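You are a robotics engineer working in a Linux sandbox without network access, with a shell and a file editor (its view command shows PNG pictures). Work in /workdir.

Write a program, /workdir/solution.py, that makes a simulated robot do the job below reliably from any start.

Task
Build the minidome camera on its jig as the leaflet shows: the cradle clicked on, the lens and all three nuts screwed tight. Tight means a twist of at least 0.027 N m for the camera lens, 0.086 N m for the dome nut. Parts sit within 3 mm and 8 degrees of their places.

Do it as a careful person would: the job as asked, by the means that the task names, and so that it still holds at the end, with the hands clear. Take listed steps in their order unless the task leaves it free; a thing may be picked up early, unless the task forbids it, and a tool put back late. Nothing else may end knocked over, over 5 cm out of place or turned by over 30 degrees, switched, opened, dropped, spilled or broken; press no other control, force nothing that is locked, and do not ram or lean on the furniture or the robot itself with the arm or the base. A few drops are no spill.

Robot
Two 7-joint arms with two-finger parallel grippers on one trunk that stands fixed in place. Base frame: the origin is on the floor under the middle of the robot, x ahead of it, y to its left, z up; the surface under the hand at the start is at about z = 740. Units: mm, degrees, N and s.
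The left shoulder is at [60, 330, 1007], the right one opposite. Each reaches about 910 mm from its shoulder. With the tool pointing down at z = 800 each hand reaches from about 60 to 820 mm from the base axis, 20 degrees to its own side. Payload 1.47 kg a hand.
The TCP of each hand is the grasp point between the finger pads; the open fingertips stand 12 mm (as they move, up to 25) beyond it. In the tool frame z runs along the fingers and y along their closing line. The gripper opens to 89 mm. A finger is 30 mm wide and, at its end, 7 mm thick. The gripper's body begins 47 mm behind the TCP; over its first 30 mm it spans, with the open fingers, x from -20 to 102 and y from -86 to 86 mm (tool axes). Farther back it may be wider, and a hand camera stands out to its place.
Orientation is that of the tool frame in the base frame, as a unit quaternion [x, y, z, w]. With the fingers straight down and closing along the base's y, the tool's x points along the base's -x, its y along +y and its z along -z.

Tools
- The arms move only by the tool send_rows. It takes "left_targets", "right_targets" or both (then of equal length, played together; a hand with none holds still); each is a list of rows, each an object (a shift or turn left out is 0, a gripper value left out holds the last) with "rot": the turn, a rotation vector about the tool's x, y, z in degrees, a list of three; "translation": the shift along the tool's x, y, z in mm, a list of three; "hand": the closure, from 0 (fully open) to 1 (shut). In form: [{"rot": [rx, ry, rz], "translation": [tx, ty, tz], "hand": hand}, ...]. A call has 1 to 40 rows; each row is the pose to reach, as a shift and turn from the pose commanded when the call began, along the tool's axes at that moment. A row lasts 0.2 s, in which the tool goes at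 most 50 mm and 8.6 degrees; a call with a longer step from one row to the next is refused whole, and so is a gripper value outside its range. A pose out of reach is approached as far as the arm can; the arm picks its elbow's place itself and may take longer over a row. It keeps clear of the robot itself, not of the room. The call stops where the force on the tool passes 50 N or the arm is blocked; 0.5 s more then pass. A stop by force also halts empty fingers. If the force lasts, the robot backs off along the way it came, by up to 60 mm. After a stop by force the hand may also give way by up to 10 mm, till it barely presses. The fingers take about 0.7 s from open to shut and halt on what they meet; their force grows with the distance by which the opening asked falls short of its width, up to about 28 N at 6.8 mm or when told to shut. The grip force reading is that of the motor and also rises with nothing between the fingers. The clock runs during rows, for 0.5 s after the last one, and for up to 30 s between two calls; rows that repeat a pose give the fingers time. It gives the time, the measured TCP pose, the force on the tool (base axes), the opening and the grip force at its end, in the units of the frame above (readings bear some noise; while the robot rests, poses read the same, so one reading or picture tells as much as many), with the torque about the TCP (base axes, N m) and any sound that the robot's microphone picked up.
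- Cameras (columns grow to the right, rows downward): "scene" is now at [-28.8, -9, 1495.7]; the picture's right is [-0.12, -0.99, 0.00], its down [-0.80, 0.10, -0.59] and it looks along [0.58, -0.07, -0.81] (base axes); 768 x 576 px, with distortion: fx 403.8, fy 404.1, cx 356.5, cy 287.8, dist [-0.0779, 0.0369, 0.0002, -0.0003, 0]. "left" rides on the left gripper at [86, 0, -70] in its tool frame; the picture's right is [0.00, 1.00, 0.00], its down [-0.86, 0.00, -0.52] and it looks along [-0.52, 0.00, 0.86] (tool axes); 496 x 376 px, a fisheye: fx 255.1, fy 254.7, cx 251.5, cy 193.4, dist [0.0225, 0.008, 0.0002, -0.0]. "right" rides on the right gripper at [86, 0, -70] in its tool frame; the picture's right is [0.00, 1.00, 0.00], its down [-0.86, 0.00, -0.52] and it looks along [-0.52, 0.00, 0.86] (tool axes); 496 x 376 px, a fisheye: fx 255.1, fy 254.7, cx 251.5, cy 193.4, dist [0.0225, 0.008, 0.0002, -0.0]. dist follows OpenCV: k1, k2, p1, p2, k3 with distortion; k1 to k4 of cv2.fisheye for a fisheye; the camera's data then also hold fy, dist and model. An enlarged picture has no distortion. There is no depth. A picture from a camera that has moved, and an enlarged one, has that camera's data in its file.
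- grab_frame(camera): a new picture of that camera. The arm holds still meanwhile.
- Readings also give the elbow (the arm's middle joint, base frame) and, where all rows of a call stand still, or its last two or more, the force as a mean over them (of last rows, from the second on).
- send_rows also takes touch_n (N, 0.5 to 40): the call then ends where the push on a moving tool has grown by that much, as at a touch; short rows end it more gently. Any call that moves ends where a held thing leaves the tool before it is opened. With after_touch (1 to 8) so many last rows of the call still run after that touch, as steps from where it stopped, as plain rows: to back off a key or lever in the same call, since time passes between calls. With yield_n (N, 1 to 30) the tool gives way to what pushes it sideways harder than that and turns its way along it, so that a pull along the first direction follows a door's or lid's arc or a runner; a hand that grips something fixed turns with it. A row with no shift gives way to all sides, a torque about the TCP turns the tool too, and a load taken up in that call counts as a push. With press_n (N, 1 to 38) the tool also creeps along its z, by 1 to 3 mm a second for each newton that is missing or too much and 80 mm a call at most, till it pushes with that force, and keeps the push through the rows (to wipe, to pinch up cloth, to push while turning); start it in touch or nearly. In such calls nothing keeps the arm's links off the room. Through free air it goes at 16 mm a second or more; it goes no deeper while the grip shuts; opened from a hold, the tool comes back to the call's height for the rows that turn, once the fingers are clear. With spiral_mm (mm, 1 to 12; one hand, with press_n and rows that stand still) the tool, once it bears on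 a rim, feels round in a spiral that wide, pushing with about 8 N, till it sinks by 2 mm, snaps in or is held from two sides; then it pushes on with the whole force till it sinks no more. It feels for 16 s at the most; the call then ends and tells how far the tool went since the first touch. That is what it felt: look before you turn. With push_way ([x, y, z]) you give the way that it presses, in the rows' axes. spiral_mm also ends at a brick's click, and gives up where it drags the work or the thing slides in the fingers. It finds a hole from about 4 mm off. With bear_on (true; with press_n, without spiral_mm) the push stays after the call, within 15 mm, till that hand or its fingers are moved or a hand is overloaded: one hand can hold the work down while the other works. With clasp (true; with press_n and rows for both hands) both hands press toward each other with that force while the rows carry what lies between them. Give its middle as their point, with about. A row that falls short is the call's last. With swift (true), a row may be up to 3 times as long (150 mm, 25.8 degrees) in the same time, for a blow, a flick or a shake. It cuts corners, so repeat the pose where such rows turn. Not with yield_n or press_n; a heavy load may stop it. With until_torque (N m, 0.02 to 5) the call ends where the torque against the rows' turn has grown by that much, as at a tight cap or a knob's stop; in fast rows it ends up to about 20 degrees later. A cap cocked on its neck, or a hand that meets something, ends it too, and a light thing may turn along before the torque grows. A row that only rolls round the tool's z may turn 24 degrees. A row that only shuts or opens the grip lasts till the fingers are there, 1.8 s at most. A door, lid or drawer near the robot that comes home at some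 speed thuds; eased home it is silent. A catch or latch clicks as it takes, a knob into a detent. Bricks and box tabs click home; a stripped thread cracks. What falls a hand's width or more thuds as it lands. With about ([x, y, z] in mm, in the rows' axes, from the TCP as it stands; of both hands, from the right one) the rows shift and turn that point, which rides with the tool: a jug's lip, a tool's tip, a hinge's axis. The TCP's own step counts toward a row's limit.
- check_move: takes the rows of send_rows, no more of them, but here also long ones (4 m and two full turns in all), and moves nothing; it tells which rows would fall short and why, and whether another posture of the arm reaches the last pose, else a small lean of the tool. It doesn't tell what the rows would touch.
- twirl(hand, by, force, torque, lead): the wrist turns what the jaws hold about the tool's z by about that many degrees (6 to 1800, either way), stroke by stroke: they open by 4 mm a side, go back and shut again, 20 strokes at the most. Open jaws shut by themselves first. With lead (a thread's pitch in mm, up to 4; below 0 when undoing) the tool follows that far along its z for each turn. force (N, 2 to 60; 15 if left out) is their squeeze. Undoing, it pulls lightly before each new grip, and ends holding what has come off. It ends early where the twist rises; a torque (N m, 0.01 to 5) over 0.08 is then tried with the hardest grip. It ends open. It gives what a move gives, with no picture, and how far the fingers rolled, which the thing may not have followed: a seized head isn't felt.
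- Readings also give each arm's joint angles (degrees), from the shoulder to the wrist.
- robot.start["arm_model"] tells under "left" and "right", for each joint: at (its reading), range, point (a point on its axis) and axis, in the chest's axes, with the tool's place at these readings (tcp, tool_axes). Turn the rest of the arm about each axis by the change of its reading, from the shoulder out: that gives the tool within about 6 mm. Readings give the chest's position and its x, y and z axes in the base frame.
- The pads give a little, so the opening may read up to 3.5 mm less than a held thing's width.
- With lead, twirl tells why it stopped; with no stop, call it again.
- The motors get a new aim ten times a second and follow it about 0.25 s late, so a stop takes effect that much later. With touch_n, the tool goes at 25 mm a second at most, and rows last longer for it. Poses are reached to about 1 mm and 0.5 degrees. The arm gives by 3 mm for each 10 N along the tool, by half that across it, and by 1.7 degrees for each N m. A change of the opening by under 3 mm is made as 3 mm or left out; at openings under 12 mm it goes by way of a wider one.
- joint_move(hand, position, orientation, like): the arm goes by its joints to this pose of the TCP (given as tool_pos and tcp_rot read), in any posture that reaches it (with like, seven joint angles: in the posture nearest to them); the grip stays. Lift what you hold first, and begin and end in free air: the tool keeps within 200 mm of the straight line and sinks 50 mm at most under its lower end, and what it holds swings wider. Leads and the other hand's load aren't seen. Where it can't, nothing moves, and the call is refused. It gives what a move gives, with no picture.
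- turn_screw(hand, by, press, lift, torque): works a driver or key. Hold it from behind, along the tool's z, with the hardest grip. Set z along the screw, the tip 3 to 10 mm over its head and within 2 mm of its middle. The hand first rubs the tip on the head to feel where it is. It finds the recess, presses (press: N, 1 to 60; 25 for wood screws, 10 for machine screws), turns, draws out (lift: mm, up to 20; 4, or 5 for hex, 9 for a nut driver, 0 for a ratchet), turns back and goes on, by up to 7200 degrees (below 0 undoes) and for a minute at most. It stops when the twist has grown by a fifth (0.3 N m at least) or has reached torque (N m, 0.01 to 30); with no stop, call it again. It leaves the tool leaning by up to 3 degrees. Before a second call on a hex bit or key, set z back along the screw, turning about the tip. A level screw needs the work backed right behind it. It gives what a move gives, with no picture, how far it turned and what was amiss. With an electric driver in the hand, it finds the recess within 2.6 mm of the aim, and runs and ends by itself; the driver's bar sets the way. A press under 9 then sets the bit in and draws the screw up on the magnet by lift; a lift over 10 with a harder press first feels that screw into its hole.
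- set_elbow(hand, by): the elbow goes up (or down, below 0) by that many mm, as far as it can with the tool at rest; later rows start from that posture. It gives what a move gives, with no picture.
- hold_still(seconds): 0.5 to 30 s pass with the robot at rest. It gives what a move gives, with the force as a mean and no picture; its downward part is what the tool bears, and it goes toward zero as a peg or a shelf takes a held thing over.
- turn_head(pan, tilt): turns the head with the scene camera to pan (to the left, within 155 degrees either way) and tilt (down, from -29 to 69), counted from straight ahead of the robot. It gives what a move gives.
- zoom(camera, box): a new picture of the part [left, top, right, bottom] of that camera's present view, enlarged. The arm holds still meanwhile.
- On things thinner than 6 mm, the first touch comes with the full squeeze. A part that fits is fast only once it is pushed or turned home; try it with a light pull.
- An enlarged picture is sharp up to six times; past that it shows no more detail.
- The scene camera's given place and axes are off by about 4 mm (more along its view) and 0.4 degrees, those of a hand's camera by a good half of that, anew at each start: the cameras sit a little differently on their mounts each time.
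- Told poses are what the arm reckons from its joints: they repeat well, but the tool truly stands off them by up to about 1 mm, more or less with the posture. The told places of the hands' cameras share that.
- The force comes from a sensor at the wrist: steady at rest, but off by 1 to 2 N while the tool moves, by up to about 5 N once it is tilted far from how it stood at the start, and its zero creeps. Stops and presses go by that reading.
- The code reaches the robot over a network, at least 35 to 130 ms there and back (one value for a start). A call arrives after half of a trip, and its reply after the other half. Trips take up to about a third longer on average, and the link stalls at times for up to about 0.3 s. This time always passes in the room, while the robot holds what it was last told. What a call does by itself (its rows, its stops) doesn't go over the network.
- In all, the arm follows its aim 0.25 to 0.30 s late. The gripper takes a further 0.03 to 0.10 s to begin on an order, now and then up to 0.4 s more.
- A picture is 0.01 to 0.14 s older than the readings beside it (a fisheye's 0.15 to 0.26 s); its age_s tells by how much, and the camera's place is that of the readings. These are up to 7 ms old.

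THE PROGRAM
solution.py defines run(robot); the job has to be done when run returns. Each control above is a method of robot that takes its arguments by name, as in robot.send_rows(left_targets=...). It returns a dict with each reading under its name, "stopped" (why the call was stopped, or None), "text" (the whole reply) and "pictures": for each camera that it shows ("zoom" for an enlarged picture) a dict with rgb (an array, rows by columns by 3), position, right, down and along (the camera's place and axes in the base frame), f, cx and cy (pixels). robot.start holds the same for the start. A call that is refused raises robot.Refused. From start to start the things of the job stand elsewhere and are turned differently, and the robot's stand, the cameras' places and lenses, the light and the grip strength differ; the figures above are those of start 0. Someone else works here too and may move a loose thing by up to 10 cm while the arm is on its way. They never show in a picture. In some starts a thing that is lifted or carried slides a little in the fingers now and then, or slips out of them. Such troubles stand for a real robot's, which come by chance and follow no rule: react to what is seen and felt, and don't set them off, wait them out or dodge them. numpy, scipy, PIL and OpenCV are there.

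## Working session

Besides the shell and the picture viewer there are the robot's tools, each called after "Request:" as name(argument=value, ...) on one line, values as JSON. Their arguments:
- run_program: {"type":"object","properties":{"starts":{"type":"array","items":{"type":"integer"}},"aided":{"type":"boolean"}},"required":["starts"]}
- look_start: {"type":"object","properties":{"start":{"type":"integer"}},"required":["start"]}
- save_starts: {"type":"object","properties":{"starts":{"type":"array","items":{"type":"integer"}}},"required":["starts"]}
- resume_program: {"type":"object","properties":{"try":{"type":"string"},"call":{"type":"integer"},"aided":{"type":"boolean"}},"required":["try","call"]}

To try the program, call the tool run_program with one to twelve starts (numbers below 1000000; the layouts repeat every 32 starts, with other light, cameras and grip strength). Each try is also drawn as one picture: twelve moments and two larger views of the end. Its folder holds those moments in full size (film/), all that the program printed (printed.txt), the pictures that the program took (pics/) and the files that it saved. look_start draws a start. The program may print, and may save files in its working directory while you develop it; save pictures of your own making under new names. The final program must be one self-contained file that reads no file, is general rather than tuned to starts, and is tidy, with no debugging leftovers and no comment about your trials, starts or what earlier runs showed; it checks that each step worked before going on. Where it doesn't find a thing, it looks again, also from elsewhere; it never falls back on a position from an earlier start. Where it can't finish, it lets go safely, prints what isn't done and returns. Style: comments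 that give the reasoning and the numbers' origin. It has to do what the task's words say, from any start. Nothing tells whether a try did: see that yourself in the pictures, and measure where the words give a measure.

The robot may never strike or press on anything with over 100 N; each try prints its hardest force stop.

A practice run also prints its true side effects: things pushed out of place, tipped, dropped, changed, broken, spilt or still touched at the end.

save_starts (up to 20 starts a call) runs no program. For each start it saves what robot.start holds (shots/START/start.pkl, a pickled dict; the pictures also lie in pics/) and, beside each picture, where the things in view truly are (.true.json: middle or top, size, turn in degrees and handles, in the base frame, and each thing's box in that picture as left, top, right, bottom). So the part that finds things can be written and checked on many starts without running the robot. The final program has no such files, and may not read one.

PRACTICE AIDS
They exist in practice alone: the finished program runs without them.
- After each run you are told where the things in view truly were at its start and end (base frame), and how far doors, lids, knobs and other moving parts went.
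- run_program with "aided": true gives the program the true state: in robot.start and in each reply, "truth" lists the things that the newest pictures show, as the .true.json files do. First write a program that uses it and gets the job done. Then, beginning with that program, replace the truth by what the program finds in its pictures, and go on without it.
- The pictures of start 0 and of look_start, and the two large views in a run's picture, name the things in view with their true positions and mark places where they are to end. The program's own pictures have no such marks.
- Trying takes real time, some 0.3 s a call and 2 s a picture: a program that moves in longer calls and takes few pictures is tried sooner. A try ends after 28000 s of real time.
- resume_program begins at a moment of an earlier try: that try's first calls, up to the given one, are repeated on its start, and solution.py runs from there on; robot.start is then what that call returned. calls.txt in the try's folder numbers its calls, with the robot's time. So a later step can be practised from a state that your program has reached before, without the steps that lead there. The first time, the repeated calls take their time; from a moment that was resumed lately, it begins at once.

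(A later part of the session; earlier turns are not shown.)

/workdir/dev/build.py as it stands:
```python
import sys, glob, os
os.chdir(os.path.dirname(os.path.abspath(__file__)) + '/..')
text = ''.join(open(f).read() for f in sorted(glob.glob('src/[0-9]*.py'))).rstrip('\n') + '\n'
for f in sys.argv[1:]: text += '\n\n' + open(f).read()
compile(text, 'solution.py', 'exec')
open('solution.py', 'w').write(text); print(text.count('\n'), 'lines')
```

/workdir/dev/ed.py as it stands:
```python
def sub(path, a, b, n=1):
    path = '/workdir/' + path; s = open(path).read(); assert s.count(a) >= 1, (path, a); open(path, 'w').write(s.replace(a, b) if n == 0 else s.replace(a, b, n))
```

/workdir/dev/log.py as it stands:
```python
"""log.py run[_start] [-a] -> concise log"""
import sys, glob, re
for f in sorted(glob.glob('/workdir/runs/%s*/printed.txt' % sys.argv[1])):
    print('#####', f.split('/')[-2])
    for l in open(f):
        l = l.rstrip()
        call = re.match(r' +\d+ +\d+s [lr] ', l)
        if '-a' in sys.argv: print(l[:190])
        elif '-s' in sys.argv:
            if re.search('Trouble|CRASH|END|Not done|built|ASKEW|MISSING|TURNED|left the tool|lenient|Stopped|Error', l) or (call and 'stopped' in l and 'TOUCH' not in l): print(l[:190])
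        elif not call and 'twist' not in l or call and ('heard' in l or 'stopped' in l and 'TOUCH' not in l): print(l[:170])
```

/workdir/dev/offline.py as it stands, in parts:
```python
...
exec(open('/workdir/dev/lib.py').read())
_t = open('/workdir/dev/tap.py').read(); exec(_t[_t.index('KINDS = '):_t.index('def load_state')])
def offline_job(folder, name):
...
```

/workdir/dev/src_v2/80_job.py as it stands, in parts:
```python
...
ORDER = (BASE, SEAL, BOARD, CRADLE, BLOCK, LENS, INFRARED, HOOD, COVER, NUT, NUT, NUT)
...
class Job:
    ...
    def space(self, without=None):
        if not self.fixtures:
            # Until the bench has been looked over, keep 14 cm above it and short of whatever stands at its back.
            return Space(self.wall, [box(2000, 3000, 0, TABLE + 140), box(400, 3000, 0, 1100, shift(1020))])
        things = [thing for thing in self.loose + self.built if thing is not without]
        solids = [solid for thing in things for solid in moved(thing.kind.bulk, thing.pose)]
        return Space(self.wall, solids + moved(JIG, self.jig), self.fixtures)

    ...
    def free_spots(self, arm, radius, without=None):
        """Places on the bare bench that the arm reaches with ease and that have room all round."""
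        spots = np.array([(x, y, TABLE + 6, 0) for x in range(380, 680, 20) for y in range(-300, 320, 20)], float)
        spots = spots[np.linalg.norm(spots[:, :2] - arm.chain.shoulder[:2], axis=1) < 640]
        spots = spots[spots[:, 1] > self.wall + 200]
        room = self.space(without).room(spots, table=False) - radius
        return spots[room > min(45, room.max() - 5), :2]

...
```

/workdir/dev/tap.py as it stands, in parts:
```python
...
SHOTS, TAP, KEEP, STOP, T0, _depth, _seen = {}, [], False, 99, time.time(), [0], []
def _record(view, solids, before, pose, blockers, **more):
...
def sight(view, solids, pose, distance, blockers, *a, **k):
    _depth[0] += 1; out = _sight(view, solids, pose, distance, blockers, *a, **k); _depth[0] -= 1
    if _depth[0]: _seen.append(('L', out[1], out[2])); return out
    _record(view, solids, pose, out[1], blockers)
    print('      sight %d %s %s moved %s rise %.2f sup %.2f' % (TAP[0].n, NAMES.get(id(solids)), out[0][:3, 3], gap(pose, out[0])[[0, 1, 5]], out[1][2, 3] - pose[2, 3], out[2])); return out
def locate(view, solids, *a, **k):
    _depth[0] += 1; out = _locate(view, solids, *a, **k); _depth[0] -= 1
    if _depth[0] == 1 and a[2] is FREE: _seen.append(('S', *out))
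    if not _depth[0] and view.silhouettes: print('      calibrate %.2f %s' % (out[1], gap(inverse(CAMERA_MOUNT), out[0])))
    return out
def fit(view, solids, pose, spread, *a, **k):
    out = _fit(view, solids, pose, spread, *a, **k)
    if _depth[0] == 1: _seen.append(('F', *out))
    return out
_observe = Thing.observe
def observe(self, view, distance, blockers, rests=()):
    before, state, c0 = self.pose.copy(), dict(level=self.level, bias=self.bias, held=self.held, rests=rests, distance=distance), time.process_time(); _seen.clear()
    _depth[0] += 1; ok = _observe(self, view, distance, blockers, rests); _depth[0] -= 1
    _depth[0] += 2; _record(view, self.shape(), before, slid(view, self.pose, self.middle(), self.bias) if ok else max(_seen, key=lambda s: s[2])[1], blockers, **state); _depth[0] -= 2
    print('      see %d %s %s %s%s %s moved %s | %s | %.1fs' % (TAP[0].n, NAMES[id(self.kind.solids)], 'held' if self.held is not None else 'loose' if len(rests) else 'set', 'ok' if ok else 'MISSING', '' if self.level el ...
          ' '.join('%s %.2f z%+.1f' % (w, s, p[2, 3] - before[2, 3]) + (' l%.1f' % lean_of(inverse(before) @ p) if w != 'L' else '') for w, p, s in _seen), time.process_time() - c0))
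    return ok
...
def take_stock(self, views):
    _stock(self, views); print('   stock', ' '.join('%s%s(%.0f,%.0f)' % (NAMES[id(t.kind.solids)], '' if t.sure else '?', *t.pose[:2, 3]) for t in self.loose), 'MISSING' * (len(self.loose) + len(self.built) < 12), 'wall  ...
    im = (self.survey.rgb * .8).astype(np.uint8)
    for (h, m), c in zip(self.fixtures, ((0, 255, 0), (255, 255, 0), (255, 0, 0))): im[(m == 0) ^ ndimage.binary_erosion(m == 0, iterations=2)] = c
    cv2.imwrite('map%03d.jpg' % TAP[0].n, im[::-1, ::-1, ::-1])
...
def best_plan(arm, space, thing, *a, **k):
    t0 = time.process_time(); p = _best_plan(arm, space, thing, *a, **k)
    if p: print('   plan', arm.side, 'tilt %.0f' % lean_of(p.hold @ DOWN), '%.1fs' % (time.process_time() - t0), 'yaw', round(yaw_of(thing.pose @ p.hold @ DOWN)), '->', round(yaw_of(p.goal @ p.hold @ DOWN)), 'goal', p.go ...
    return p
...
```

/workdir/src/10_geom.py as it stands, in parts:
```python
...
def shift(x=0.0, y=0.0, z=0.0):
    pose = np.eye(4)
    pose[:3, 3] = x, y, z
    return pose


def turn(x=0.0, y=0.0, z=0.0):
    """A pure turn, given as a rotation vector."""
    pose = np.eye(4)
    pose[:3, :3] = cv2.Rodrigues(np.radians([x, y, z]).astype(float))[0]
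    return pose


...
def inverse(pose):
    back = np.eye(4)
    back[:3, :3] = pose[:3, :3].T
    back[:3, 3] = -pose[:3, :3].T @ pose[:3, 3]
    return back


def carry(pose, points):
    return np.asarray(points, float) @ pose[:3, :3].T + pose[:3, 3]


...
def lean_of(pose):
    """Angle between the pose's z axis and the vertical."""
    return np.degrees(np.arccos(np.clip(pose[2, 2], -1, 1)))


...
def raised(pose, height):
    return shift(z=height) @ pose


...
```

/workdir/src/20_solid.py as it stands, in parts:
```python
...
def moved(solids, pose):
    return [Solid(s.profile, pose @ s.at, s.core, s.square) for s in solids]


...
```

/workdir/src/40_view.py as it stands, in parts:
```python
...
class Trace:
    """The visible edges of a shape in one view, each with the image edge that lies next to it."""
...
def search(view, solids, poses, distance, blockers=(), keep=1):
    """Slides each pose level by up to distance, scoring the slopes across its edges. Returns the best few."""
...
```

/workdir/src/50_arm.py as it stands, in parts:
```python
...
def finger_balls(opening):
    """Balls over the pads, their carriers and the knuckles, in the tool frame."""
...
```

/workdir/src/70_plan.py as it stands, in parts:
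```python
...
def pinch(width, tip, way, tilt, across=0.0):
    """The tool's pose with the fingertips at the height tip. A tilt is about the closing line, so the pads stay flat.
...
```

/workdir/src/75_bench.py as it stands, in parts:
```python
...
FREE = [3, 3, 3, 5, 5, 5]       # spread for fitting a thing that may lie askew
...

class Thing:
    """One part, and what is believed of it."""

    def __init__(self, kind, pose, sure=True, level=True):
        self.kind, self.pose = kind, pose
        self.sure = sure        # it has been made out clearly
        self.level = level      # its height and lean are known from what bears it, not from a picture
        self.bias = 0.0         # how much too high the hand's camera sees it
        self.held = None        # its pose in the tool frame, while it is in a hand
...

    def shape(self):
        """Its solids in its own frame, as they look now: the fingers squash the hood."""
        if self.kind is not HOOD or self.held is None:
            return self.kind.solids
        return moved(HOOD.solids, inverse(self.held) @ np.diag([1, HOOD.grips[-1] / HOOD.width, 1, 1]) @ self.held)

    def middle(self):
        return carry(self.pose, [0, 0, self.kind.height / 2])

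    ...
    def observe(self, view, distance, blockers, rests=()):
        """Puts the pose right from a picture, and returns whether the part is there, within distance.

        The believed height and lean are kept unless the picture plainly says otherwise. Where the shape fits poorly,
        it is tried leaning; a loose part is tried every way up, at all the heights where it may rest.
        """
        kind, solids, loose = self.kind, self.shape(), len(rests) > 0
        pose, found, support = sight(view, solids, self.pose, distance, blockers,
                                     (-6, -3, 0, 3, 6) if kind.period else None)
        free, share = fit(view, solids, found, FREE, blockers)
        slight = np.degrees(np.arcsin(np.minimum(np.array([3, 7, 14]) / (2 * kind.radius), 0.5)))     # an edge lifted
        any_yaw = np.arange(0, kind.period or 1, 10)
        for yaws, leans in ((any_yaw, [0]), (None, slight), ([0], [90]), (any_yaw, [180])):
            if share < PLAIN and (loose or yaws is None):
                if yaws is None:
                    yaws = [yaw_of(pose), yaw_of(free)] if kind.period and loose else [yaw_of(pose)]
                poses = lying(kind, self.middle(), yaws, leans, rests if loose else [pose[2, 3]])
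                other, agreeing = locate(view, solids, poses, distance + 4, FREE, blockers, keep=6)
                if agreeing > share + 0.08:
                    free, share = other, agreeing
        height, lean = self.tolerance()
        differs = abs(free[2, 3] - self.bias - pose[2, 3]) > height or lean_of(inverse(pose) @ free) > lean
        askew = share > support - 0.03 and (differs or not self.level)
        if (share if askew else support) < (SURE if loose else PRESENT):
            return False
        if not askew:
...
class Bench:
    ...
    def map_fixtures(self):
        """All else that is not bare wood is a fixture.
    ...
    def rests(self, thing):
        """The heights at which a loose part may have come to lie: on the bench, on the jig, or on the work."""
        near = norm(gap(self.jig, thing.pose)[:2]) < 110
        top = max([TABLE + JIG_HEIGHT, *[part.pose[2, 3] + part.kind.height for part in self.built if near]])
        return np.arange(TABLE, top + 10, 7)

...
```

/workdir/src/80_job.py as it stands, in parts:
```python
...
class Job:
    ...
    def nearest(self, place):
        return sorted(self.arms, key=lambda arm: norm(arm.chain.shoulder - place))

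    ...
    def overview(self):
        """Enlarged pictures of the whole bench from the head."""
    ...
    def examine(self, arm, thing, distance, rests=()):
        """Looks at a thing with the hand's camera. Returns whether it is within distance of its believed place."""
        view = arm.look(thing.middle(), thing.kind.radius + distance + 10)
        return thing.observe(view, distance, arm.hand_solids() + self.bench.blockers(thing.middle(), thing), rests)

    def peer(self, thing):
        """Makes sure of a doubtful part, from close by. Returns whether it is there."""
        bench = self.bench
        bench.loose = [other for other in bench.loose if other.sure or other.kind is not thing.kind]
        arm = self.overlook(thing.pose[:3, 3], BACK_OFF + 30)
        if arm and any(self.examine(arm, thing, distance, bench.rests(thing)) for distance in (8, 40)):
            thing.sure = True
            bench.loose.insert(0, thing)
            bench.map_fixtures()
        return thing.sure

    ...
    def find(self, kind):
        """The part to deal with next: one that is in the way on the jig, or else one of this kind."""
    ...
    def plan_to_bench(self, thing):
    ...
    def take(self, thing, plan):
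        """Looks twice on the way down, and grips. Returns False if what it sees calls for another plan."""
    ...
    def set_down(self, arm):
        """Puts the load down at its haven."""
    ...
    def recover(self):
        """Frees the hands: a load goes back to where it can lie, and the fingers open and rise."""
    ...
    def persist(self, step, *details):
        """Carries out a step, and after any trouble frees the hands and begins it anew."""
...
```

```bash
cd /workdir; python3 - <<'E'
exec(open('/workdir/dev/ed.py').read())
s=open('src/75_bench.py').read()
a=s.index("    def shape(self):"); b=s.index("    def middle(self):")
s=s[:a]+'''    def shapes(self):
        """How it may look now, in its own frame: the fingers squash the hood by some per cent."""
        if self.kind is not HOOD or self.held is None:
            return [self.kind.solids]
        return [moved(HOOD.solids, inverse(self.held) @ np.diag([1, squash, 1, 1]) @ self.held)
                for squash in np.arange(1, 0.92, -0.015)]

'''+s[b:]
a=s.index("        kind, solids, loose = self.kind, self.shape()"); b=s.index("        free, share = fit(view, solids, found")
s=s[:a]+'''        kind, loose = self.kind, len(rests) > 0
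        turns = (-6, -3, 0, 3, 6) if kind.period else None
        pose, found, support, solids = max(((*sight(view, solids, self.pose, distance, blockers, turns), solids)
                                            for solids in self.shapes()), key=lambda sighting: sighting[2])
'''+s[b:]
s=s.replace("other, agreeing = locate(view, solids, poses, distance + 4, FREE, blockers, keep=6)","other, agreeing = hunt(view, solids, poses, distance + 4, blockers)")
s=s.replace('''class Thing:''','''def hunt(view, solids, poses, distance, blockers):
    """Locates a part in any attitude. A pose counts for less if over half hidden, as a few edges agree anywhere."""
    fits = [(poses[0], 0.0)]
    for start in search(view, solids, poses, distance, keep=6):
        pose, support = fit(view, solids, start, FREE, blockers)
        seen, whole = (len(Trace(view, solids, pose, hiding).points) for hiding in (blockers, ()))
        fits.append((pose, support * min(1, 2 * seen / max(whole, 1))))
    return max(fits, key=lambda found: found[1])


class Thing:''')
open('src/75_bench.py','w').write(s)
sub('dev/tap.py',"_record(view, self.shape(), before,","_record(view, max(_seen, key=lambda s: s[2] if s[0] == 'L' else -1)[3], before,")
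sub('dev/tap.py',"_seen.append(('L', out[1], out[2])); return out","_seen.append(('L', out[1], out[2], solids)); return out")
sub('dev/tap.py',"for w, p, s in _seen)","for w, p, s, *_ in _seen)")
sub('dev/tap.py',"""    if _depth[0] == 1 and a[2] is FREE: _seen.append(('S', *out))
""","")
sub('dev/tap.py',"_observe = Thing.observe","""_hunt = hunt
def hunt(*a):
    _depth[0] += 1; out = _hunt(*a); _depth[0] -= 1; _seen.append(('S', *out)); return out
_observe = Thing.observe""")
E
python3 dev/t_observe.py '02[59]*/v*' held,set; python3 dev/t_observe.py '029_start13/v[34][93][84]_hood' loose 8;  python3 dev/t_observe.py '029_start13/v[034][9358][8479]_[bh][ao]*' loose;  python3 dev/t_observe.py '026_start10/v083*' loose
```

```text
025_start0/v079_board      held ok  level [ 0.01 -0.17  0.  ] sup 0.80 (was 0.80, lean 0.0) 0.3s
029_start13/v134_ring      held ok  ASKEW  2.8 [-1.2   5.17 -0.3 ] sup 0.85 (was 0.88, lean 2.8) 0.4s
029_start13/v245_block     held ok  ASKEW  0.2 [ 0.01  0.47 -4.23] sup 0.67 (was 0.67, lean 0.2) 0.5s
029_start13/v261_lens      held ok  ASKEW  0.7 [ 2.29 -2.2  -2.73] sup 0.49 (was 0.49, lean 0.7) 0.3s
029_start13/v360_ir        held ok  level [-0.24 -0.11  0.  ] sup 0.88 (was 0.88, lean 0.0) 0.4s
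029_start13/v376_hood      held ok  ASKEW  0.9 [-0.82 -0.41 -2.95] sup 0.53 (was 0.52, lean 1.2) 0.6s
029_start13/v382_hood      set ok  ASKEW 21.0 [-0.33  0.21  5.09] sup 0.73 (was 0.28, lean 0.0) 0.8s
029_start13/v502_hood      held MISS level [0. 0. 0.] sup 0.06 (was 0.19, lean 0.0) 0.7s
029_start13/v528_hood      held MISS level [0. 0. 0.] sup 0.10 (was 0.18, lean 3.5) 0.7s
029_start13/v555_hood      held MISS level [0. 0. 0.] sup 0.12 (was 0.16, lean 0.0) 0.8s
029_start13/v581_hood      held MISS level [0. 0. 0.] sup 0.10 (was 0.19, lean 5.2) 0.7s
029_start8/v045_base       held ok  level [-0.04  0.07  0.  ] sup 0.84 (was 0.84, lean 0.0) 0.6s
029_start8/v094_board      held ok  level [-0.1   0.05  0.  ] sup 0.80 (was 0.80, lean 0.0) 0.3s
029_start13/v398_hood      loose ok  ASKEW 21.8 [-0.58  0.92  5.95] sup 0.74 (was 0.35, lean 173.6) 1.4s
029_start13/v434_hood      loose ok  ASKEW 21.1 [ 0.73 -0.47  6.02] sup 0.81 (was 0.46, lean 92.0) 0.5s
029_start13/v059_base      loose ok  ASKEW 14.9 [11.6   1.41  0.89] sup 0.85 (was 0.85, lean 14.9) 5.0s
029_start13/v087_base      loose ok  ASKEW 10.0 [3.15 0.93 8.52] sup 0.91 (was 0.91, lean 10.0) 5.5s
029_start13/v094_base      loose ok  ASKEW  0.0 [ 1.02 -0.1  -0.05] sup 0.82 (was 0.82, lean 0.0) 0.6s
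029_start13/v398_hood      loose ok  ASKEW 21.8 [-0.58  0.92  5.95] sup 0.74 (was 0.35, lean 173.6) 1.9s
029_start13/v434_hood      loose ok  ASKEW 21.1 [ 0.73 -0.47  6.02] sup 0.81 (was 0.46, lean 92.0) 0.5s
026_start10/v083_board     loose ok  ASKEW 12.3 [-9.59  0.19  6.1 ] sup 0.75 (was 0.75, lean 12.3) 4.3s
```

```bash
cd /workdir; python3 - <<'E'
exec(open('/workdir/dev/ed.py').read())
sub('src/80_job.py',"""        if arm and any(self.examine(arm, thing, distance, bench.rests(thing)) for distance in (8, 40)):""","""        if arm and self.examine(arm, thing, 40, bench.rests(thing)):""")
E
cat > /tmp/tail_topple.py <<'E'
KEEP = True
STOP = 9
def topple(job, kind):
    for _ in range(3):
        thing = job.current = job.find(kind); space = job.bench.space(thing)
        spots = job.bench.free_spots(job.right, kind.radius + 10, thing)
        plan = None
        for arm in job.nearest(thing.pose[:3, 3]):
          for way in list(kind.ways)[::1 if kind.period else 3]:
            for tilt in (24, -24):
                hold = pinch(kind.width, kind.tip + 2, way, tilt) @ shift(0, 0, 0)
                goals = [shift(*spot) @ turn(z=h) @ turn(y=-48) @ turn(z=180) @ DOWN @ inverse(hold) for spot in spots for h in (0, 50, -50)]
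                if lean_of(goals[0]) < 60: continue
                low = min(carry(goals[0], kind.points)[:, 2].min(), carry(goals[0] @ hold, finger_balls(kind.width)[:, :3])[:, 2].min() - 4.5)
                plan = plan or best_plan(arm, space, thing, [hold], [raised(g, TABLE - low) for g in goals], 10.0, 0)
        if not plan: print('   no topple plan', kind.name); return
        if job.take(thing, plan):
            thing.haven = plan.goal; job.set_down(plan.arm); job.bench.map_fixtures(); print('TOPPLED', kind.name, plan.goal[:3, 3]); return
_build = Job.build
def build(self, to_do):
    self.persist(self.find_jig)
    for arm in self.arms: self.persist(self.feel_bench, arm)
    for kind in (CRADLE, BLOCK, LENS, HOOD, NUT):
        try: topple(self, kind)
        except Trouble as t: print('topple trouble', t); self.recover()
    self.stale = True
    for kind in ORDER[:9]:
        thing = self.persist(self.mount, kind)
        if kind is CRADLE: self.persist(self.click, thing)
        if kind.thread: self.persist(self.screw, thing, kind is LENS)
    self.bench.take_stock(self.overview())
    for thing in [t for t in self.bench.loose]:
        if self.peer(thing) and not thing.level:
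            plan = self.plan_to_bench(thing)
            if self.take(thing, plan): thing.haven = plan.goal; self.set_down(plan.arm); self.peer(thing)
Job.build = build
E
python3 dev/build.py dev/tap.py /tmp/tail_topple.py
```

```text
2133 lines
```

Request:
run_program(starts=[1,2])

```text
start 1: the program ran to its end; ended at 1791 s after 1426 calls; force stops 0; side effects: none; picture: runs/037_start1/film.png
truly, at the start (base frame, mm): dome base middle [396.0, 86.0, 756.0], turned -75.0 degrees; blue sealing ring middle [748.0, 151.0, 754.0], turned -90.0 degrees; camera board middle [621.0, 213.0, 746.0], turned 15.0 degrees; sensor block middle [529.0, 334.0, 750.0], turned -146.0 degrees; infrared ring middle [788.0, -149.0, 744.0], turned -62.0 degrees; lens hood middle [493.0, -310.0, 745.0], turned 61.0 degrees; dome cover middle [673.0, -210.0, 768.0], turned -100.0 degrees; sensor cradle middle [562.0, 255.0, 749.0], turned 90.0 degrees; camera lens middle [668.0, 105.0, 749.0], turned 149.0 degrees; dome nut middle [776.0, -362.0, 747.0], turned 165.0 degrees; dome nut middle [506.0, -361.0, 747.0], turned 90.0 degrees; dome nut middle [579.0, -405.0, 747.0], turned -21.0 degrees
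truly, at the end (base frame, mm): dome base middle [650.0, -39.0, 768.0], turned -90.0 degrees; blue sealing ring middle [647.0, -40.0, 766.0], turned -90.0 degrees; camera board middle [648.0, -39.0, 770.0], turned -92.0 degrees; sensor block middle [648.0, -39.0, 788.0], turned 176.0 degrees; infrared ring middle [648.0, -40.0, 797.0], turned -60.0 degrees; lens hood middle [652.0, -41.0, 813.0], turned 49.0 degrees; dome cover middle [673.0, -210.0, 768.0], turned -100.0 degrees; sensor cradle middle [648.0, -39.0, 776.0], turned 88.0 degrees; camera lens middle [648.0, -39.0, 803.0], turned 130.0 degrees; dome nut middle [472.0, -239.0, 748.0], turned -145.0 degrees; dome nut middle [506.0, -361.0, 747.0], turned 90.0 degrees; dome nut middle [579.0, -405.0, 747.0], turned -21.0 degrees
) nut(579,-406) nut(506,-362) nut(470,-240) hood?(975,-490)  wall -484
  1392  1758s r joint_move  dq 2 -> [617.3, -47.1, 882.4] F[-0.8, -0.3, 0.1] Tz0.040 w88.8/0 
  1393  1759s r 1 rows hand 0.00  -> [617.2, -47.2, 882.7] F[-0.8, -0.3, 0.1] Tz0.040 w88.8/0 
      see 1394 hood loose ok ASKEW 80.9 [606.93 -37.69 752.28] moved [-11.12   8.95   0.     0.  ] | L 0.76 z-0.9 F 0.65 z+3.4 l7.4 S 0.29 z-17.1 l81.0 S 0.30 z-7.2 l69.2 S 0.45 z+14.1 l16.7 S 0.28 z-0.3 l90.5 | 4.3s
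Trouble: no way to take the lens hood
  1395  1764s r 1 rows hand 0.00  -> [617.2, -47.1, 882.7] F[-0.9, -0.3, 0.1] Tz0.040 w88.8/0 
  1396  1768s r joint_move  dq 1 -> [349.7, -305.2, 1180.0] F[-0.8, -0.1, 0.4] Tz0.030 w88.8/0 
  1397  1770s r turn_head {'pan': -8.0, 'tilt': 50} -> [350.1, -305.2, 1179.9] F[-0.8, 0.0, 0.2] Tz0.030 w88.8/0 
   stock cover(663,-209) nut(579,-406) nut(506,-362) nut(470,-240) MISSING wall -484
  1407  1775s r joint_move  dq 0 -> [606.7, -38.0, 882.0] F[-0.9, -0.2, 0.2] Tz0.040 w88.8/0 
  1408  1776s r 1 rows hand 0.00  -> [606.7, -38.0, 882.5] F[-0.8, -0.1, 0.1] Tz0.030 w88.8/0 
      see 1409 hood loose ok ASKEW 97.4 [603.62 -37.62 753.74] moved [-3.31  0.07  1.47 -3.72] | L 0.00 z+0.0 F 0.78 z+3.6 l17.0 | 0.1s
Trouble: no way to take the lens hood
  1410  1777s r 1 rows hand 0.00  -> [606.7, -38.0, 882.5] F[-0.9, -0.1, 0.2] Tz0.030 w88.8/0 
  1411  1779s r joint_move  dq 1 -> [349.7, -304.9, 1179.6] F[-0.8, 0.0, -0.4] Tz0.030 w88.8/0 
  1412  1780s r turn_head {'pan': -8.0, 'tilt': 50} -> [349.9, -304.8, 1180.0] F[-0.9, -0.1, 0.1] Tz0.030 w88.8/0 
   stock cover(663,-209) nut(506,-362) nut(579,-406) nut(470,-240) hood?(977,-490)  wall -484
  1422  1786s r joint_move  dq 0 -> [603.4, -37.6, 884.0] F[-1.0, 0.0, 0.0] Tz0.040 w88.8/0 
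  1423  1787s r 1 rows hand 0.00  -> [603.3, -37.8, 884.2] F[-1.1, -0.2, 0.0] Tz0.040 w88.8/0 
      see 1424 hood loose ok ASKEW 92.2 [612.38 -30.99 752.84] moved [ 8.76  6.63 -0.91 -9.51] | L 0.65 z+2.1 F 0.85 z+2.8 l10.9 | 0.2s
Trouble: no way to take the lens hood
Stopped: no further way to try
  1425  1788s r 1 rows hand 0.00  -> [603.3, -37.8, 884.2] F[-1.1, -0.2, 0.1] Tz0.040 w88.8/0 
  1426  1790s r joint_move  dq 1 -> [349.8, -304.8, 1180.1] F[-0.6, -0.1, 0.1] Tz0.040 w88.8/0 
Not done: the dome base, the sealing ring, the camera board, the sensor cradle, the sensor block, the camera lens, the infrared ring, the lens hood, the dome cover, the dome nut, the dome nut, the dome nut, tightening the nuts
END t 1790 real 2049

start 2: the program ran to its end; ended at 995 s after 690 calls; force stops 0; side effects: none; picture: runs/037_start2/film.png
truly, at the start (base frame, mm): dome base middle [613.0, 140.0, 756.0], turned -105.0 degrees; blue sealing ring middle [748.0, 151.0, 754.0], turned -90.0 degrees; camera board middle [649.0, 291.0, 746.0], turned -125.0 degrees; sensor block middle [410.0, -2.0, 750.0], turned 89.0 degrees; infrared ring middle [484.0, -208.0, 744.0], turned -78.0 degrees; lens hood middle [459.0, -21.0, 745.0], turned -96.0 degrees; dome cover middle [735.0, -265.0, 768.0], turned 50.0 degrees; sensor cradle middle [777.0, 10.0, 749.0], turned 45.0 degrees; camera lens middle [510.0, 138.0, 749.0], turned -172.0 degrees; dome nut middle [501.0, -130.0, 747.0], turned -13.0 degrees; dome nut middle [764.0, -47.0, 747.0], turned -26.0 degrees; dome nut middle [537.0, -248.0, 747.0], turned 145.0 degrees
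truly, at the end (base frame, mm): dome base middle [649.0, -39.0, 768.0], turned -90.0 degrees; blue sealing ring middle [647.0, -40.0, 766.0], turned -94.0 degrees; camera board middle [647.0, -39.0, 770.0], turned -90.0 degrees; sensor block middle [394.0, -42.0, 752.0], turned -40.0 degrees; infrared ring middle [484.0, -208.0, 744.0], turned -78.0 degrees; lens hood middle [495.0, 0.0, 752.0], turned 145.0 degrees; dome cover middle [735.0, -265.0, 768.0], turned 50.0 degrees; sensor cradle middle [647.0, -39.0, 776.0], turned 90.0 degrees; camera lens middle [480.0, 141.0, 749.0], turned 105.0 degrees; dome nut middle [501.0, -130.0, 747.0], turned -13.0 degrees; dome nut middle [764.0, -47.0, 747.0], turned -26.0 degrees; dome nut middle [564.0, -279.0, 748.0], turned -99.0 degrees
o take the sensor block
  656   958s r 1 rows hand 0.00  -> [888.9, -405.3, 861.2] F[0.5, 0.1, 0.6] Tz-0.020 w88.8/0 
  657   958s r 1 rows  -> [888.6, -405.1, 864.1] F[0.7, -0.1, 0.0] Tz0.000 w88.8/0 
  658   961s r joint_move  dq 1 -> [350.5, -304.5, 1180.2] F[0.9, 0.2, 0.3] Tz0.010 w88.8/0 
  659   962s r turn_head {'pan': -8.0, 'tilt': 50} -> [350.7, -304.5, 1180.1] F[1.0, 0.0, 0.6] Tz0.010 w88.8/0 
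   stock cover(745,-275) ir(484,-210) nut(500,-131) nut(767,-48) nut(562,-282) lens(478,141) block?(982,-497) hood?(499,-0)  wall -487
  669   969s r joint_move  dq 1 -> [889.1, -405.6, 861.1] F[0.1, 0.0, 0.1] Tz0.000 w88.8/0 
  670   970s r 1 rows hand 0.00  -> [888.8, -405.5, 861.0] F[0.5, 0.0, 0.3] Tz0.000 w88.8/0 
      see 671 block loose ok ASKEW 95.3 [ 971.83 -413.1   760.45] moved [ 0.2  -0.53 -1.15  0.26] | L 0.52 z-1.5 F 0.53 z-1.1 l0.4 S 0.35 z-20.2 l96.0 S 0.32 z-12.0 l103.3 S 0.52 z-5.0 l29.8 S 0.48 z+11.5 l83.6 | 3.1s
Trouble: no way to take the sensor block
  672   974s r 1 rows hand 0.00  -> [888.9, -405.5, 861.0] F[0.2, -0.1, 0.3] Tz0.020 w88.8/0 
  673   975s r 1 rows  -> [888.6, -405.4, 864.3] F[0.0, 0.3, 0.4] Tz-0.020 w88.8/0 
  674   978s r joint_move  dq 1 -> [350.3, -304.7, 1180.9] F[0.7, -0.3, 1.1] Tz0.000 w88.8/0 
  675   979s r turn_head {'pan': -8.0, 'tilt': 50} -> [350.4, -304.7, 1179.8] F[0.6, 0.0, 0.5] Tz0.010 w88.8/0 
   stock cover(745,-275) ir(484,-210) nut(500,-131) nut(767,-48) nut(562,-282) lens(478,141) block?(986,-408) hood?(866,-495)  wall -487
  685   986s r joint_move  dq 1 -> [888.8, -406.0, 859.7] F[0.3, 0.6, 0.2] Tz-0.060 w88.8/0 
  686   987s r 1 rows hand 0.00  -> [889.0, -405.6, 860.5] F[0.3, 0.4, 0.1] Tz-0.040 w88.8/0 
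      see 687 block loose ok ASKEW 95.1 [ 971.56 -412.93  761.23] moved [-0.27  0.16  0.78 -0.23] | L 0.53 z+1.1 F 0.54 z+0.8 l0.3 S 0.33 z-12.5 l99.7 S 0.30 z-10.3 l99.2 S 0.50 z-0.7 l31.4 S 0.50 z+2.4 l82.1 | 3.2s
Trouble: no way to take the sensor block
Stopped: no further way to try
  688   991s r 1 rows hand 0.00  -> [889.0, -405.6, 860.4] F[0.2, 0.5, 0.1] Tz-0.050 w88.8/0 
  689   992s r 1 rows  -> [888.6, -405.5, 864.6] F[0.5, 0.3, 0.3] Tz-0.030 w88.8/0 
  690   995s r joint_move  dq 1 -> [350.3, -304.7, 1179.7] F[0.4, 0.1, 0.4] Tz0.010 w88.8/0 
Not done: the dome base, the sealing ring, the camera board, the sensor cradle, the sensor block, the camera lens, the infrared ring, the lens hood, the dome cover, the dome nut, the dome nut, the dome nut, tightening the nuts
END t 995 real 1247
```

```bash
cd /workdir; python3 dev/log.py 037_start1 | sed -n '/TOPPLED dome nut/,$p' | grep -v "sight\|calibrate" | sed -n '/== mount cradle/,$p' | cut -c1-210 | head -120
```

```text
== mount cradle after call 169 t 269 real 295
   stock cover(663,-209) ir(790,-149) nut(579,-406) nut(506,-362) nut(470,-240) lens(671,107) cradle?(490,-295) block?(393,204) hood?(977,-490)  wall -484
      see 183 cradle loose MISSING [ 490.14 -295.2   740.  ] moved [0. 0. 0. 0.] | L 0.19 z-4.3 F 0.17 z-3.2 l2.5 S 0.23 z+0.5 l13.4 S 0.22 z-0.1 l24.1 S 0.28 z+22.2 l88.
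      see 187 cradle loose MISSING [393.02 202.52 740.  ] moved [0. 0. 0. 0.] | L 0.33 z-7.5 F 0.33 z-9.0 l3.3 S 0.28 z-6.0 l5.8 S 0.38 z+15.0 l25.9 S 0.52 z+17.5 l87.1 S
      see 198 cradle loose MISSING [391.71 206.2  740.  ] moved [0. 0. 0. 0.] | L 0.27 z+1.0 F 0.27 z+3.0 l2.1 S 0.34 z-5.5 l9.8 S 0.33 z+5.3 l18.7 S 0.51 z+17.9 l88.1 S 
      see 204 cradle loose ok ASKEW 92.3 [409.78 189.98 767.89] moved [17.39 -8.32 27.89 -7.16] | L 0.31 z-3.9 F 0.31 z-5.2 l2.7 S 0.36 z+7.8 l6.7 S 0.42 z+12.7 l24.7 S 0
   plan left tilt 77 0.1s yaw -49 -> -180 goal [441.82 160.   744.66] [ -6. -29.  22. 161.  31.  38. 122.]
      see 207 cradle loose ok ASKEW 84.0 [401.35 194.35 753.77] moved [ -8.43   4.37 -14.11  -0.06] | L 0.41 z-4.8 F 0.45 z-5.3 l0.7 S 0.45 z-20.6 l97.2 S 0.43 z-18.8 l78
   plan left tilt 69 0.1s yaw -49 -> 180 goal [443.83 160.   742.92] [ -5. -29.  21. 163.  33.  36. 120.]
      see 210 cradle loose ok ASKEW 75.0 [401.18 194.08 751.77] moved [-0.16 -0.27 -2.01 -0.54] | L 0.61 z+1.5 F 0.76 z-1.2 l9.0 | 0.2s
   plan left tilt 60 0.1s yaw -50 -> 180 goal [445.8  160.   741.05] [ -5. -29.  21. 163.  33.  36. 120.]
      see 213 cradle loose ok ASKEW 74.9 [401.14 193.9  751.75] moved [-0.05 -0.18 -0.02 -0.01] | L 0.75 z+0.9 F 0.75 z+0.9 l0.1 | 0.2s
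      see 215 cradle loose ok ASKEW 74.8 [401.54 194.03 751.73] moved [ 0.41  0.13 -0.02  0.  ] | L 0.76 z+0.5 F 0.76 z+0.5 l0.1 | 0.2s
      lowered to 2.8
   stock cover(663,-209) ir(790,-149) nut(579,-406) nut(506,-362) nut(470,-240) cradle(447,162) lens(671,107) block?(496,-299) hood?(977,-491)  wall -484
   plan right tilt 0 0.1s yaw -90 -> -90 goal [650.04 -39.78 766.  ] [ 52.  35.  -0.  83.  -0.  61. -38.]
      see 241 cradle loose ok [446.97 159.45 740.  ] moved [-0.19 -2.22  0.    0.09] | L 0.87 z+0.7 F 0.87 z+0.7 l0.2 | 0.2s
      see 243 cradle loose ok [446.86 159.42 740.  ] moved [-0.11 -0.03  0.   -0.03] | L 0.81 z+1.0 F 0.80 z+0.9 l0.2 | 0.2s
      see 248 cradle held ok ASKEW 4.1 [649.79 -40.94 790.38] moved [ 0.05 -1.06  0.18 -0.06] | L 0.57 z+1.8 F 0.59 z+1.6 l1.0 S 0.68 z+1.1 l4.1 | 0.6s
      lowered to 1.1
      see 254 cradle set ok [649.73 -39.14 767.3 ] moved [ 0.48  0.24  0.   -0.14] | L 0.74 z+0.5 F 0.74 z+0.5 l0.0 | 0.4s
== click cradle after call 255 t 393 real 451
   stance right tilt 0 swing 0 yaw 180 [26. 42. -0. 71. -0. 67. 26.]
      see 258 cradle set ok [648.6  -38.33 767.3 ] moved [-1.14  0.81  0.    0.06] | L 0.79 z+0.7 F 0.80 z+0.7 l0.3 | 0.4s
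  262   404s r 10 rows {'press_n': 26, 'yield_n': 2, 'push_way': [0.0, -0.0, 1.0]} -> [648.7, -38.0, 809.9] F[-1.5, -1.2, 25.1] Tz0.010 w21.6/2  heard=snap
== mount block after call 265 t 408 real 471
   stock cover(663,-209) ir(790,-149) nut(579,-406) nut(506,-362) nut(470,-240) lens(671,107) block?(515,-22) hood?(493,-298)  wall -484
      see 279 block loose ok ASKEW 89.9 [521.06 -25.4  752.13] moved [ 5.58 -3.68 12.13 -2.64] | L 0.34 z+4.9 F 0.39 z+5.3 l4.5 S 0.33 z+10.5 l2.0 S 0.41 z+6.3 l28.3 S 0.
   plan right tilt 75 0.1s yaw -50 -> -135 goal [489.53 -30.47 744.13] [ 21.  24.  25. 105. -30.  58. -68.]
      see 282 block loose ok ASKEW 90.1 [522.49 -25.18 752.04] moved [ 1.43  0.22 -0.09  0.26] | L 0.81 z+0.6 F 0.81 z+0.8 l0.3 | 0.2s
      see 284 block loose ok ASKEW 90.1 [522.62 -25.51 752.06] moved [ 0.13 -0.33  0.02  0.04] | L 0.81 z+0.9 F 0.82 z+1.0 l0.0 | 0.2s
      lowered to -1.1
   stock cover(663,-209) ir(790,-149) nut(579,-406) nut(506,-362) nut(470,-240) block(489,-31) lens(671,107) hood?(499,-302)  wall -484
   plan right tilt 0 0.1s yaw -136 -> 180 goal [648.6  -38.33 778.2 ] [ 35.  16.   0. 113.   0.  51.  -9.]
      see 309 block loose ok [488.25 -31.95 740.  ] moved [-0.95 -0.67  0.    0.08] | L 0.92 z+1.4 F 0.91 z+1.3 l0.3 | 0.2s
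      see 311 block loose ok [488.47 -31.89 740.  ] moved [0.21 0.06 0.   0.01] | L 0.90 z+1.1 F 0.89 z+1.1 l0.2 | 0.2s
      see 316 block held ok [647.93 -38.21 798.8 ] moved [-0.66 -0.    0.   -0.08] | L 0.67 z+1.0 F 0.68 z+0.9 l0.4 S 0.70 z-0.5 l1.8 | 0.6s
      lowered to -0.0
      see 322 block set ok [646.52 -39.01 778.2 ] moved [ 0.4   0.54  0.   -0.2 ] | L 0.86 z+1.2 F 0.87 z+1.1 l0.2 | 0.4s
== mount lens after call 323 t 478 real 552
   plan left tilt 0 0.1s yaw 165 -> 150 goal [646.52 -39.01 794.3 ] [20. 41. -0. 75. -0. 65.  5.]
      see 327 lens loose ok [667.42 105.3  740.  ] moved [-3.09 -1.62  0.    0.  ] | L 0.83 z+2.1 F 0.83 z+1.9 l0.3 | 0.1s
      see 329 lens loose ok [666.99 104.82 740.  ] moved [-0.43 -0.48  0.    0.  ] | L 0.75 z+1.3 F 0.76 z+1.5 l0.4 | 0.1s
      see 334 lens held ok [646.54 -39.44 812.4 ] moved [ 0.05 -0.12  0.    0.  ] | L 0.55 z+1.0 F 0.52 z+1.0 l0.4 S 0.55 z+1.0 l0.6 | 0.4s
      lowered to 1.6
      see 341 lens set ok [647.26 -39.65 796.1 ] moved [ 0.75 -0.44  0.    0.  ] | L 0.72 z+1.2 F 0.72 z+1.3 l0.4 | 0.2s
== screw lens True after call 342 t 503 real 577
   stance right tilt 0 swing 60 yaw -150 [26. 41. -0. 70. -0. 69. -4.]
      see 346 lens set ok [647.5  -39.83 796.1 ] moved [ 0.24 -0.17  0.    0.  ] | L 0.75 z+0.8 F 0.75 z+0.7 l0.4 | 0.2s
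      see 412 lens set ok [646.91 -39.86 794.6 ] moved [-0.59 -0.03  0.    0.  ] | L 0.79 z+0.6 F 0.79 z+0.5 l0.4 | 0.2s
   TURNED 228
== mount ir after call 413 t 601 real 694
   plan right tilt 16 0.1s yaw -168 -> -168 goal [500. -80. 740.] [14. 46. -0. 72. -1. 46.  2.]
      see 416 ir loose ok [ 787.45 -148.99  740.  ] moved [-2.4  -0.15  0.    0.14] | L 0.94 z+0.7 F 0.96 z+0.6 l0.7 | 0.5s
      see 418 ir loose ok [ 787.53 -148.86  740.  ] moved [ 0.08  0.13  0.   -0.02] | L 0.91 z+1.2 F 0.91 z+1.1 l0.4 | 0.5s
      lowered to -0.1
   plan right tilt 0 0.1s yaw -153 -> -150 goal [646.91 -39.86 793.1 ] [ 30.  14.   0. 117.   0.  49.   2.]
      see 430 ir loose ok [501.   -80.32 740.  ] moved [ 1.   -0.32  0.    0.21] | L 0.95 z+1.0 F 0.95 z+0.9 l0.3 | 0.5s
      see 432 ir loose ok [500.94 -80.32 740.  ] moved [-0.06  0.    0.   -0.08] | L 0.91 z+1.0 F 0.92 z+0.8 l0.3 | 0.5s
      see 437 ir held ok [647.1  -39.85 826.2 ] moved [0.24 0.11 0.   0.24] | L 0.84 z+0.7 F 0.86 z+0.5 l0.4 | 0.5s
      lowered to 0.2
      see 442 ir set ok [647.65 -39.72 793.1 ] moved [ 0.77 -0.11  0.   -0.06] | L 0.95 z+0.9 F 0.95 z+0.8 l0.3 | 0.7s
== mount hood after call 443 t 643 real 736
   stock cover(663,-209) nut(579,-406) nut(506,-362) nut(470,-240) hood?(499,-302)  wall -484
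      see 457 hood loose ok ASKEW 90.0 [ 497.18 -300.93  752.44] moved [-2.21  1.07 12.44 -0.  ] | L 0.23 z+1.9 F 0.22 z+1.0 l1.7 S 0.27 z+10.3 l8.6 S 0.32 z+30.0 l18.6 S
   plan right tilt 90 0.1s yaw 131 -> 45 goal [ 536.15 -283.85  752.47] [  4.   1.   0. 133.   0.  46.  53.]
      see 460 hood loose ok ASKEW 89.8 [ 497.26 -300.    752.47] moved [0.08 0.93 0.03 0.09] | L 0.71 z+0.9 F 0.71 z+1.0 l0.2 S 0.25 z-9.3 l88.9 S 0.30 z-5.5 l59.1 S 0.79
      see 462 hood loose ok ASKEW 89.8 [ 497.62 -300.23  752.47] moved [ 0.37 -0.23 -0.   -0.03] | L 0.77 z+0.4 F 0.75 z+0.4 l0.0 | 0.2s
      lowered to -3.3
   stock cover(663,-209) nut(579,-406) nut(506,-362) nut(470,-240) hood?(545,-285)  wall -484
      see 486 hood loose ok ASKEW 90.3 [ 535.42 -284.43  752.48] moved [-9.27  0.27 12.48 -0.  ] | L 0.26 z-0.5 F 0.29 z-1.1 l1.9 S 0.26 z+10.7 l4.4 S 0.33 z+4.1 l20.3 S 
   plan right tilt 90 0.0s yaw -135 -> -135 goal [ 536.15 -283.85  752.48] [  6.   9.   0. 122.   0.  49. -39.]
      see 489 hood loose ok ASKEW 90.2 [ 535.76 -284.98  752.48] moved [ 0.34 -0.56 -0.01 -0.09] | L 0.87 z+1.3 F 0.87 z+1.2 l0.1 | 0.1s
      see 491 hood loose ok ASKEW 90.2 [ 535.44 -284.46  752.5 ] moved [-0.32  0.52  0.02  0.13] | L 0.71 z+0.9 F 0.70 z+0.9 l0.1 S 0.29 z-8.7 l99.5 S 0.29 z-8.7 l99.5 S 
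      lowered to -2.2
   stock cover(663,-209) nut(579,-406) nut(506,-362) nut(470,-240) hood?(546,-284)  wall -484
      see 515 hood loose ok ASKEW 89.8 [ 543.82 -276.51  752.43] moved [-1.79  7.1  12.43  0.  ] | L 0.25 z-0.1 F 0.23 z+0.1 l2.8 S 0.29 z+9.3 l7.8 S 0.27 z+28.2 l31.0 S 
   plan right tilt 75 0.1s yaw 45 -> 180 goal [ 546.45 -280.    744.22] [ -1.  -0.   1. 138.  20.  33. 119.]
      see 518 hood loose ok ASKEW 90.2 [ 545.12 -275.1   752.47] moved [1.31 1.4  0.04 0.02] | L 0.77 z+1.1 F 0.77 z+1.2 l0.4 | 0.1s
      see 520 hood loose ok ASKEW 89.8 [ 537.5  -283.18  752.46] moved [ -7.62  -8.08  -0.01 148.15] | L 0.60 z+0.6 F 0.60 z+0.6 l0.1 S 0.27 z-9.0 l79.6 S 0.28 z-8.0 l66.
   plan right tilt 90 0.0s yaw -135 -> -135 goal [ 536.15 -283.85  752.46] [  6.   9.   0. 122.   0.  49. -39.]
      see 524 hood loose ok ASKEW 90.2 [ 536.82 -284.65  752.5 ] moved [-0.68 -1.47  0.04 -0.12] | L 0.84 z+0.5 F 0.85 z+0.8 l0.5 | 0.1s
      see 526 hood loose ok ASKEW 90.2 [ 536.61 -284.4   752.48] moved [-0.21  0.26 -0.03  0.09] | L 0.70 z+0.8 F 0.70 z+0.8 l0.1 S 0.29 z-8.7 l98.8 S 0.29 z-8.7 l98.8 S 
      lowered to -3.0
   stock cover(663,-209) nut(579,-406) nut(506,-362) nut(470,-240) hood?(546,-283)  wall -484
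      see 550 hood loose ok ASKEW 90.3 [ 536.1  -283.7   752.48] moved [-9.64 -0.51 12.48  0.  ] | L 0.28 z-0.2 F 0.27 z-0.8 l2.0 S 0.27 z-5.8 l11.7 S 0.30 z+9.5 l15.1 S 
   plan right tilt 90 0.0s yaw -135 -> -135 goal [ 536.15 -283.85  752.48] [  6.   9.   0. 122.   0.  49. -39.]
      see 553 hood loose ok ASKEW 90.2 [ 536.6  -284.4   752.47] moved [ 0.5  -0.7  -0.01 -0.05] | L 0.87 z+1.0 F 0.87 z+1.0 l0.1 | 0.1s
      see 555 hood loose ok ASKEW 90.2 [ 536.4  -283.85  752.49] moved [-0.2   0.55  0.02  0.1 ] | L 0.71 z+0.6 F 0.71 z+0.6 l0.1 S 0.29 z-9.0 l99.3 S 0.29 z-9.0 l99.3 S 
      lowered to -2.9
   stock cover(663,-209) nut(579,-406) nut(506,-362) nut(470,-240) hood?(545,-283)  wall -484
      see 579 hood loose ok ASKEW 90.3 [ 535.76 -283.72  752.49] moved [-9.34 -0.59 12.49  0.  ] | L 0.26 z-0.3 F 0.25 z+0.0 l2.4 S 0.26 z+12.9 l2.4 S 0.29 z+27.2 l30.9 S
   plan right tilt 90 0.0s yaw -135 -> -135 goal [ 536.15 -283.85  752.49] [  6.   9.   0. 122.   0.  49. -39.]
      see 582 hood loose ok ASKEW 90.2 [ 536.17 -284.2   752.47] moved [ 0.42 -0.48 -0.02 -0.05] | L 0.90 z+1.1 F 0.91 z+0.9 l0.1 | 0.1s
      see 584 hood loose ok ASKEW 90.1 [ 536.19 -283.68  752.49] moved [0.01 0.52 0.03 0.15] | L 0.71 z+0.7 F 0.71 z+0.7 l0.2 S 0.29 z-8.8 l99.4 S 0.29 z-8.8 l99.4 S 0.70
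      lowered to -3.1
   stock cover(663,-209) nut(579,-406) nut(506,-362) nut(470,-240) hood?(538,-279)  wall -484
      see 608 hood loose ok ASKEW 90.2 [ 535.88 -283.96  752.48] moved [-2.25 -4.52 12.48  0.  ] | L 0.24 z-1.8 F 0.29 z+2.3 l2.3 S 0.27 z+19.8 l6.8 S 0.30 z+21.2 l30.1 S
   plan right tilt 90 0.0s yaw -135 -> -135 goal [ 536.15 -283.85  752.48] [  6.   9.   0. 122.   0.  49. -39.]
      see 611 hood loose ok ASKEW 90.2 [ 536.2  -284.42  752.48] moved [ 0.32 -0.46  0.   -0.05] | L 0.86 z+1.2 F 0.86 z+1.2 l0.1 | 0.1s
      see 613 hood loose ok ASKEW 90.1 [ 536.3  -283.81  752.47] moved [ 0.1   0.61 -0.01  0.05] | L 0.70 z+0.4 F 0.71 z+0.4 l0.1 S 0.29 z-9.2 l99.2 S 0.29 z-9.2 l99.3 S 
      lowered to -3.0
   stock cover(663,-209) nut(579,-406) nut(506,-362) nut(470,-240) hood?(535,-278)  wall -484
      see 637 hood loose ok ASKEW 90.2 [ 535.96 -283.77  752.47] moved [ 0.52 -6.24 12.47 -0.  ] | L 0.21 z+1.5 F 0.25 z+4.5 l5.0 S 0.28 z+9.7 l6.5 S 0.29 z+16.9 l18.9 S 
   plan right tilt 90 0.0s yaw -135 -> -135 goal [ 536.15 -283.85  752.48] [  6.   9.   0. 122.   0.  49. -39.]
      see 640 hood loose ok ASKEW 90.2 [ 536.07 -284.34  752.47] moved [ 0.11 -0.57  0.    0.02] | L 0.87 z+1.1 F 0.87 z+1.2 l0.0 | 0.1s
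      see 642 hood loose ok ASKEW 90.1 [ 536.38 -283.95  752.47] moved [ 0.31  0.4  -0.    0.06] | L 0.71 z+0.5 F 0.71 z+0.4 l0.1 S 0.29 z-9.1 l99.6 S 0.29 z-9.1 l99.6 S 
      lowered to -2.6
   stock cover(663,-209) nut(579,-406) nut(506,-362) nut(470,-240) hood?(539,-279)  wall -484
      see 666 hood loose ok ASKEW 90.3 [ 535.92 -284.1   752.48] moved [-2.66 -5.18 12.48  0.  ] | L 0.27 z+0.8 F 0.29 z+0.6 l1.5 S 0.30 z+8.3 l9.1 S 0.34 z+7.0 l21.7 S 0
   plan right tilt 90 0.0s yaw -135 -> -135 goal [ 536.15 -283.85  752.48] [  6.   9.   0. 122.   0.  49. -39.]
      see 669 hood loose ok ASKEW 90.2 [ 536.38 -284.64  752.47] moved [ 0.46 -0.54 -0.01 -0.11] | L 0.86 z+1.2 F 0.86 z+1.1 l0.1 | 0.1s
      see 671 hood loose ok ASKEW 90.1 [ 536.33 -284.48  752.49] moved [-0.05  0.16  0.02  0.16] | L 0.72 z+0.7 F 0.71 z+0.7 l0.2 S 0.29 z-8.9 l99.5 S 0.29 z-8.9 l99.5 S 
      lowered to -3.2
   stock cover(663,-209) nut(579,-406) nut(506,-362) nut(470,-240) hood?(546,-283)  wall -484
      see 695 hood loose ok ASKEW 90.3 [ 535.73 -283.66  752.49] moved [-9.89 -0.2  12.49  0.  ] | L 0.25 z+1.6 F 0.26 z+1.5 l1.5 S 0.26 z+1.6 l1.5 S 0.28 z+30.8 l32.7 S 
   plan right tilt 90 0.0s yaw -135 -> -135 goal [ 536.15 -283.85  752.49] [  6.   9.   0. 122.   0.  49. -39.]
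      see 698 hood loose ok ASKEW 90.2 [ 536.24 -284.44  752.47] moved [ 0.51 -0.78 -0.02 -0.06] | L 0.84 z+0.9 F 0.84 z+0.8 l0.1 | 0.1s
      see 700 hood loose ok ASKEW 90.2 [ 536.13 -283.92  752.49] moved [-0.11  0.51  0.02  0.07] | L 0.71 z+0.7 F 0.72 z+0.7 l0.1 | 0.2s
      lowered to -1.9
```

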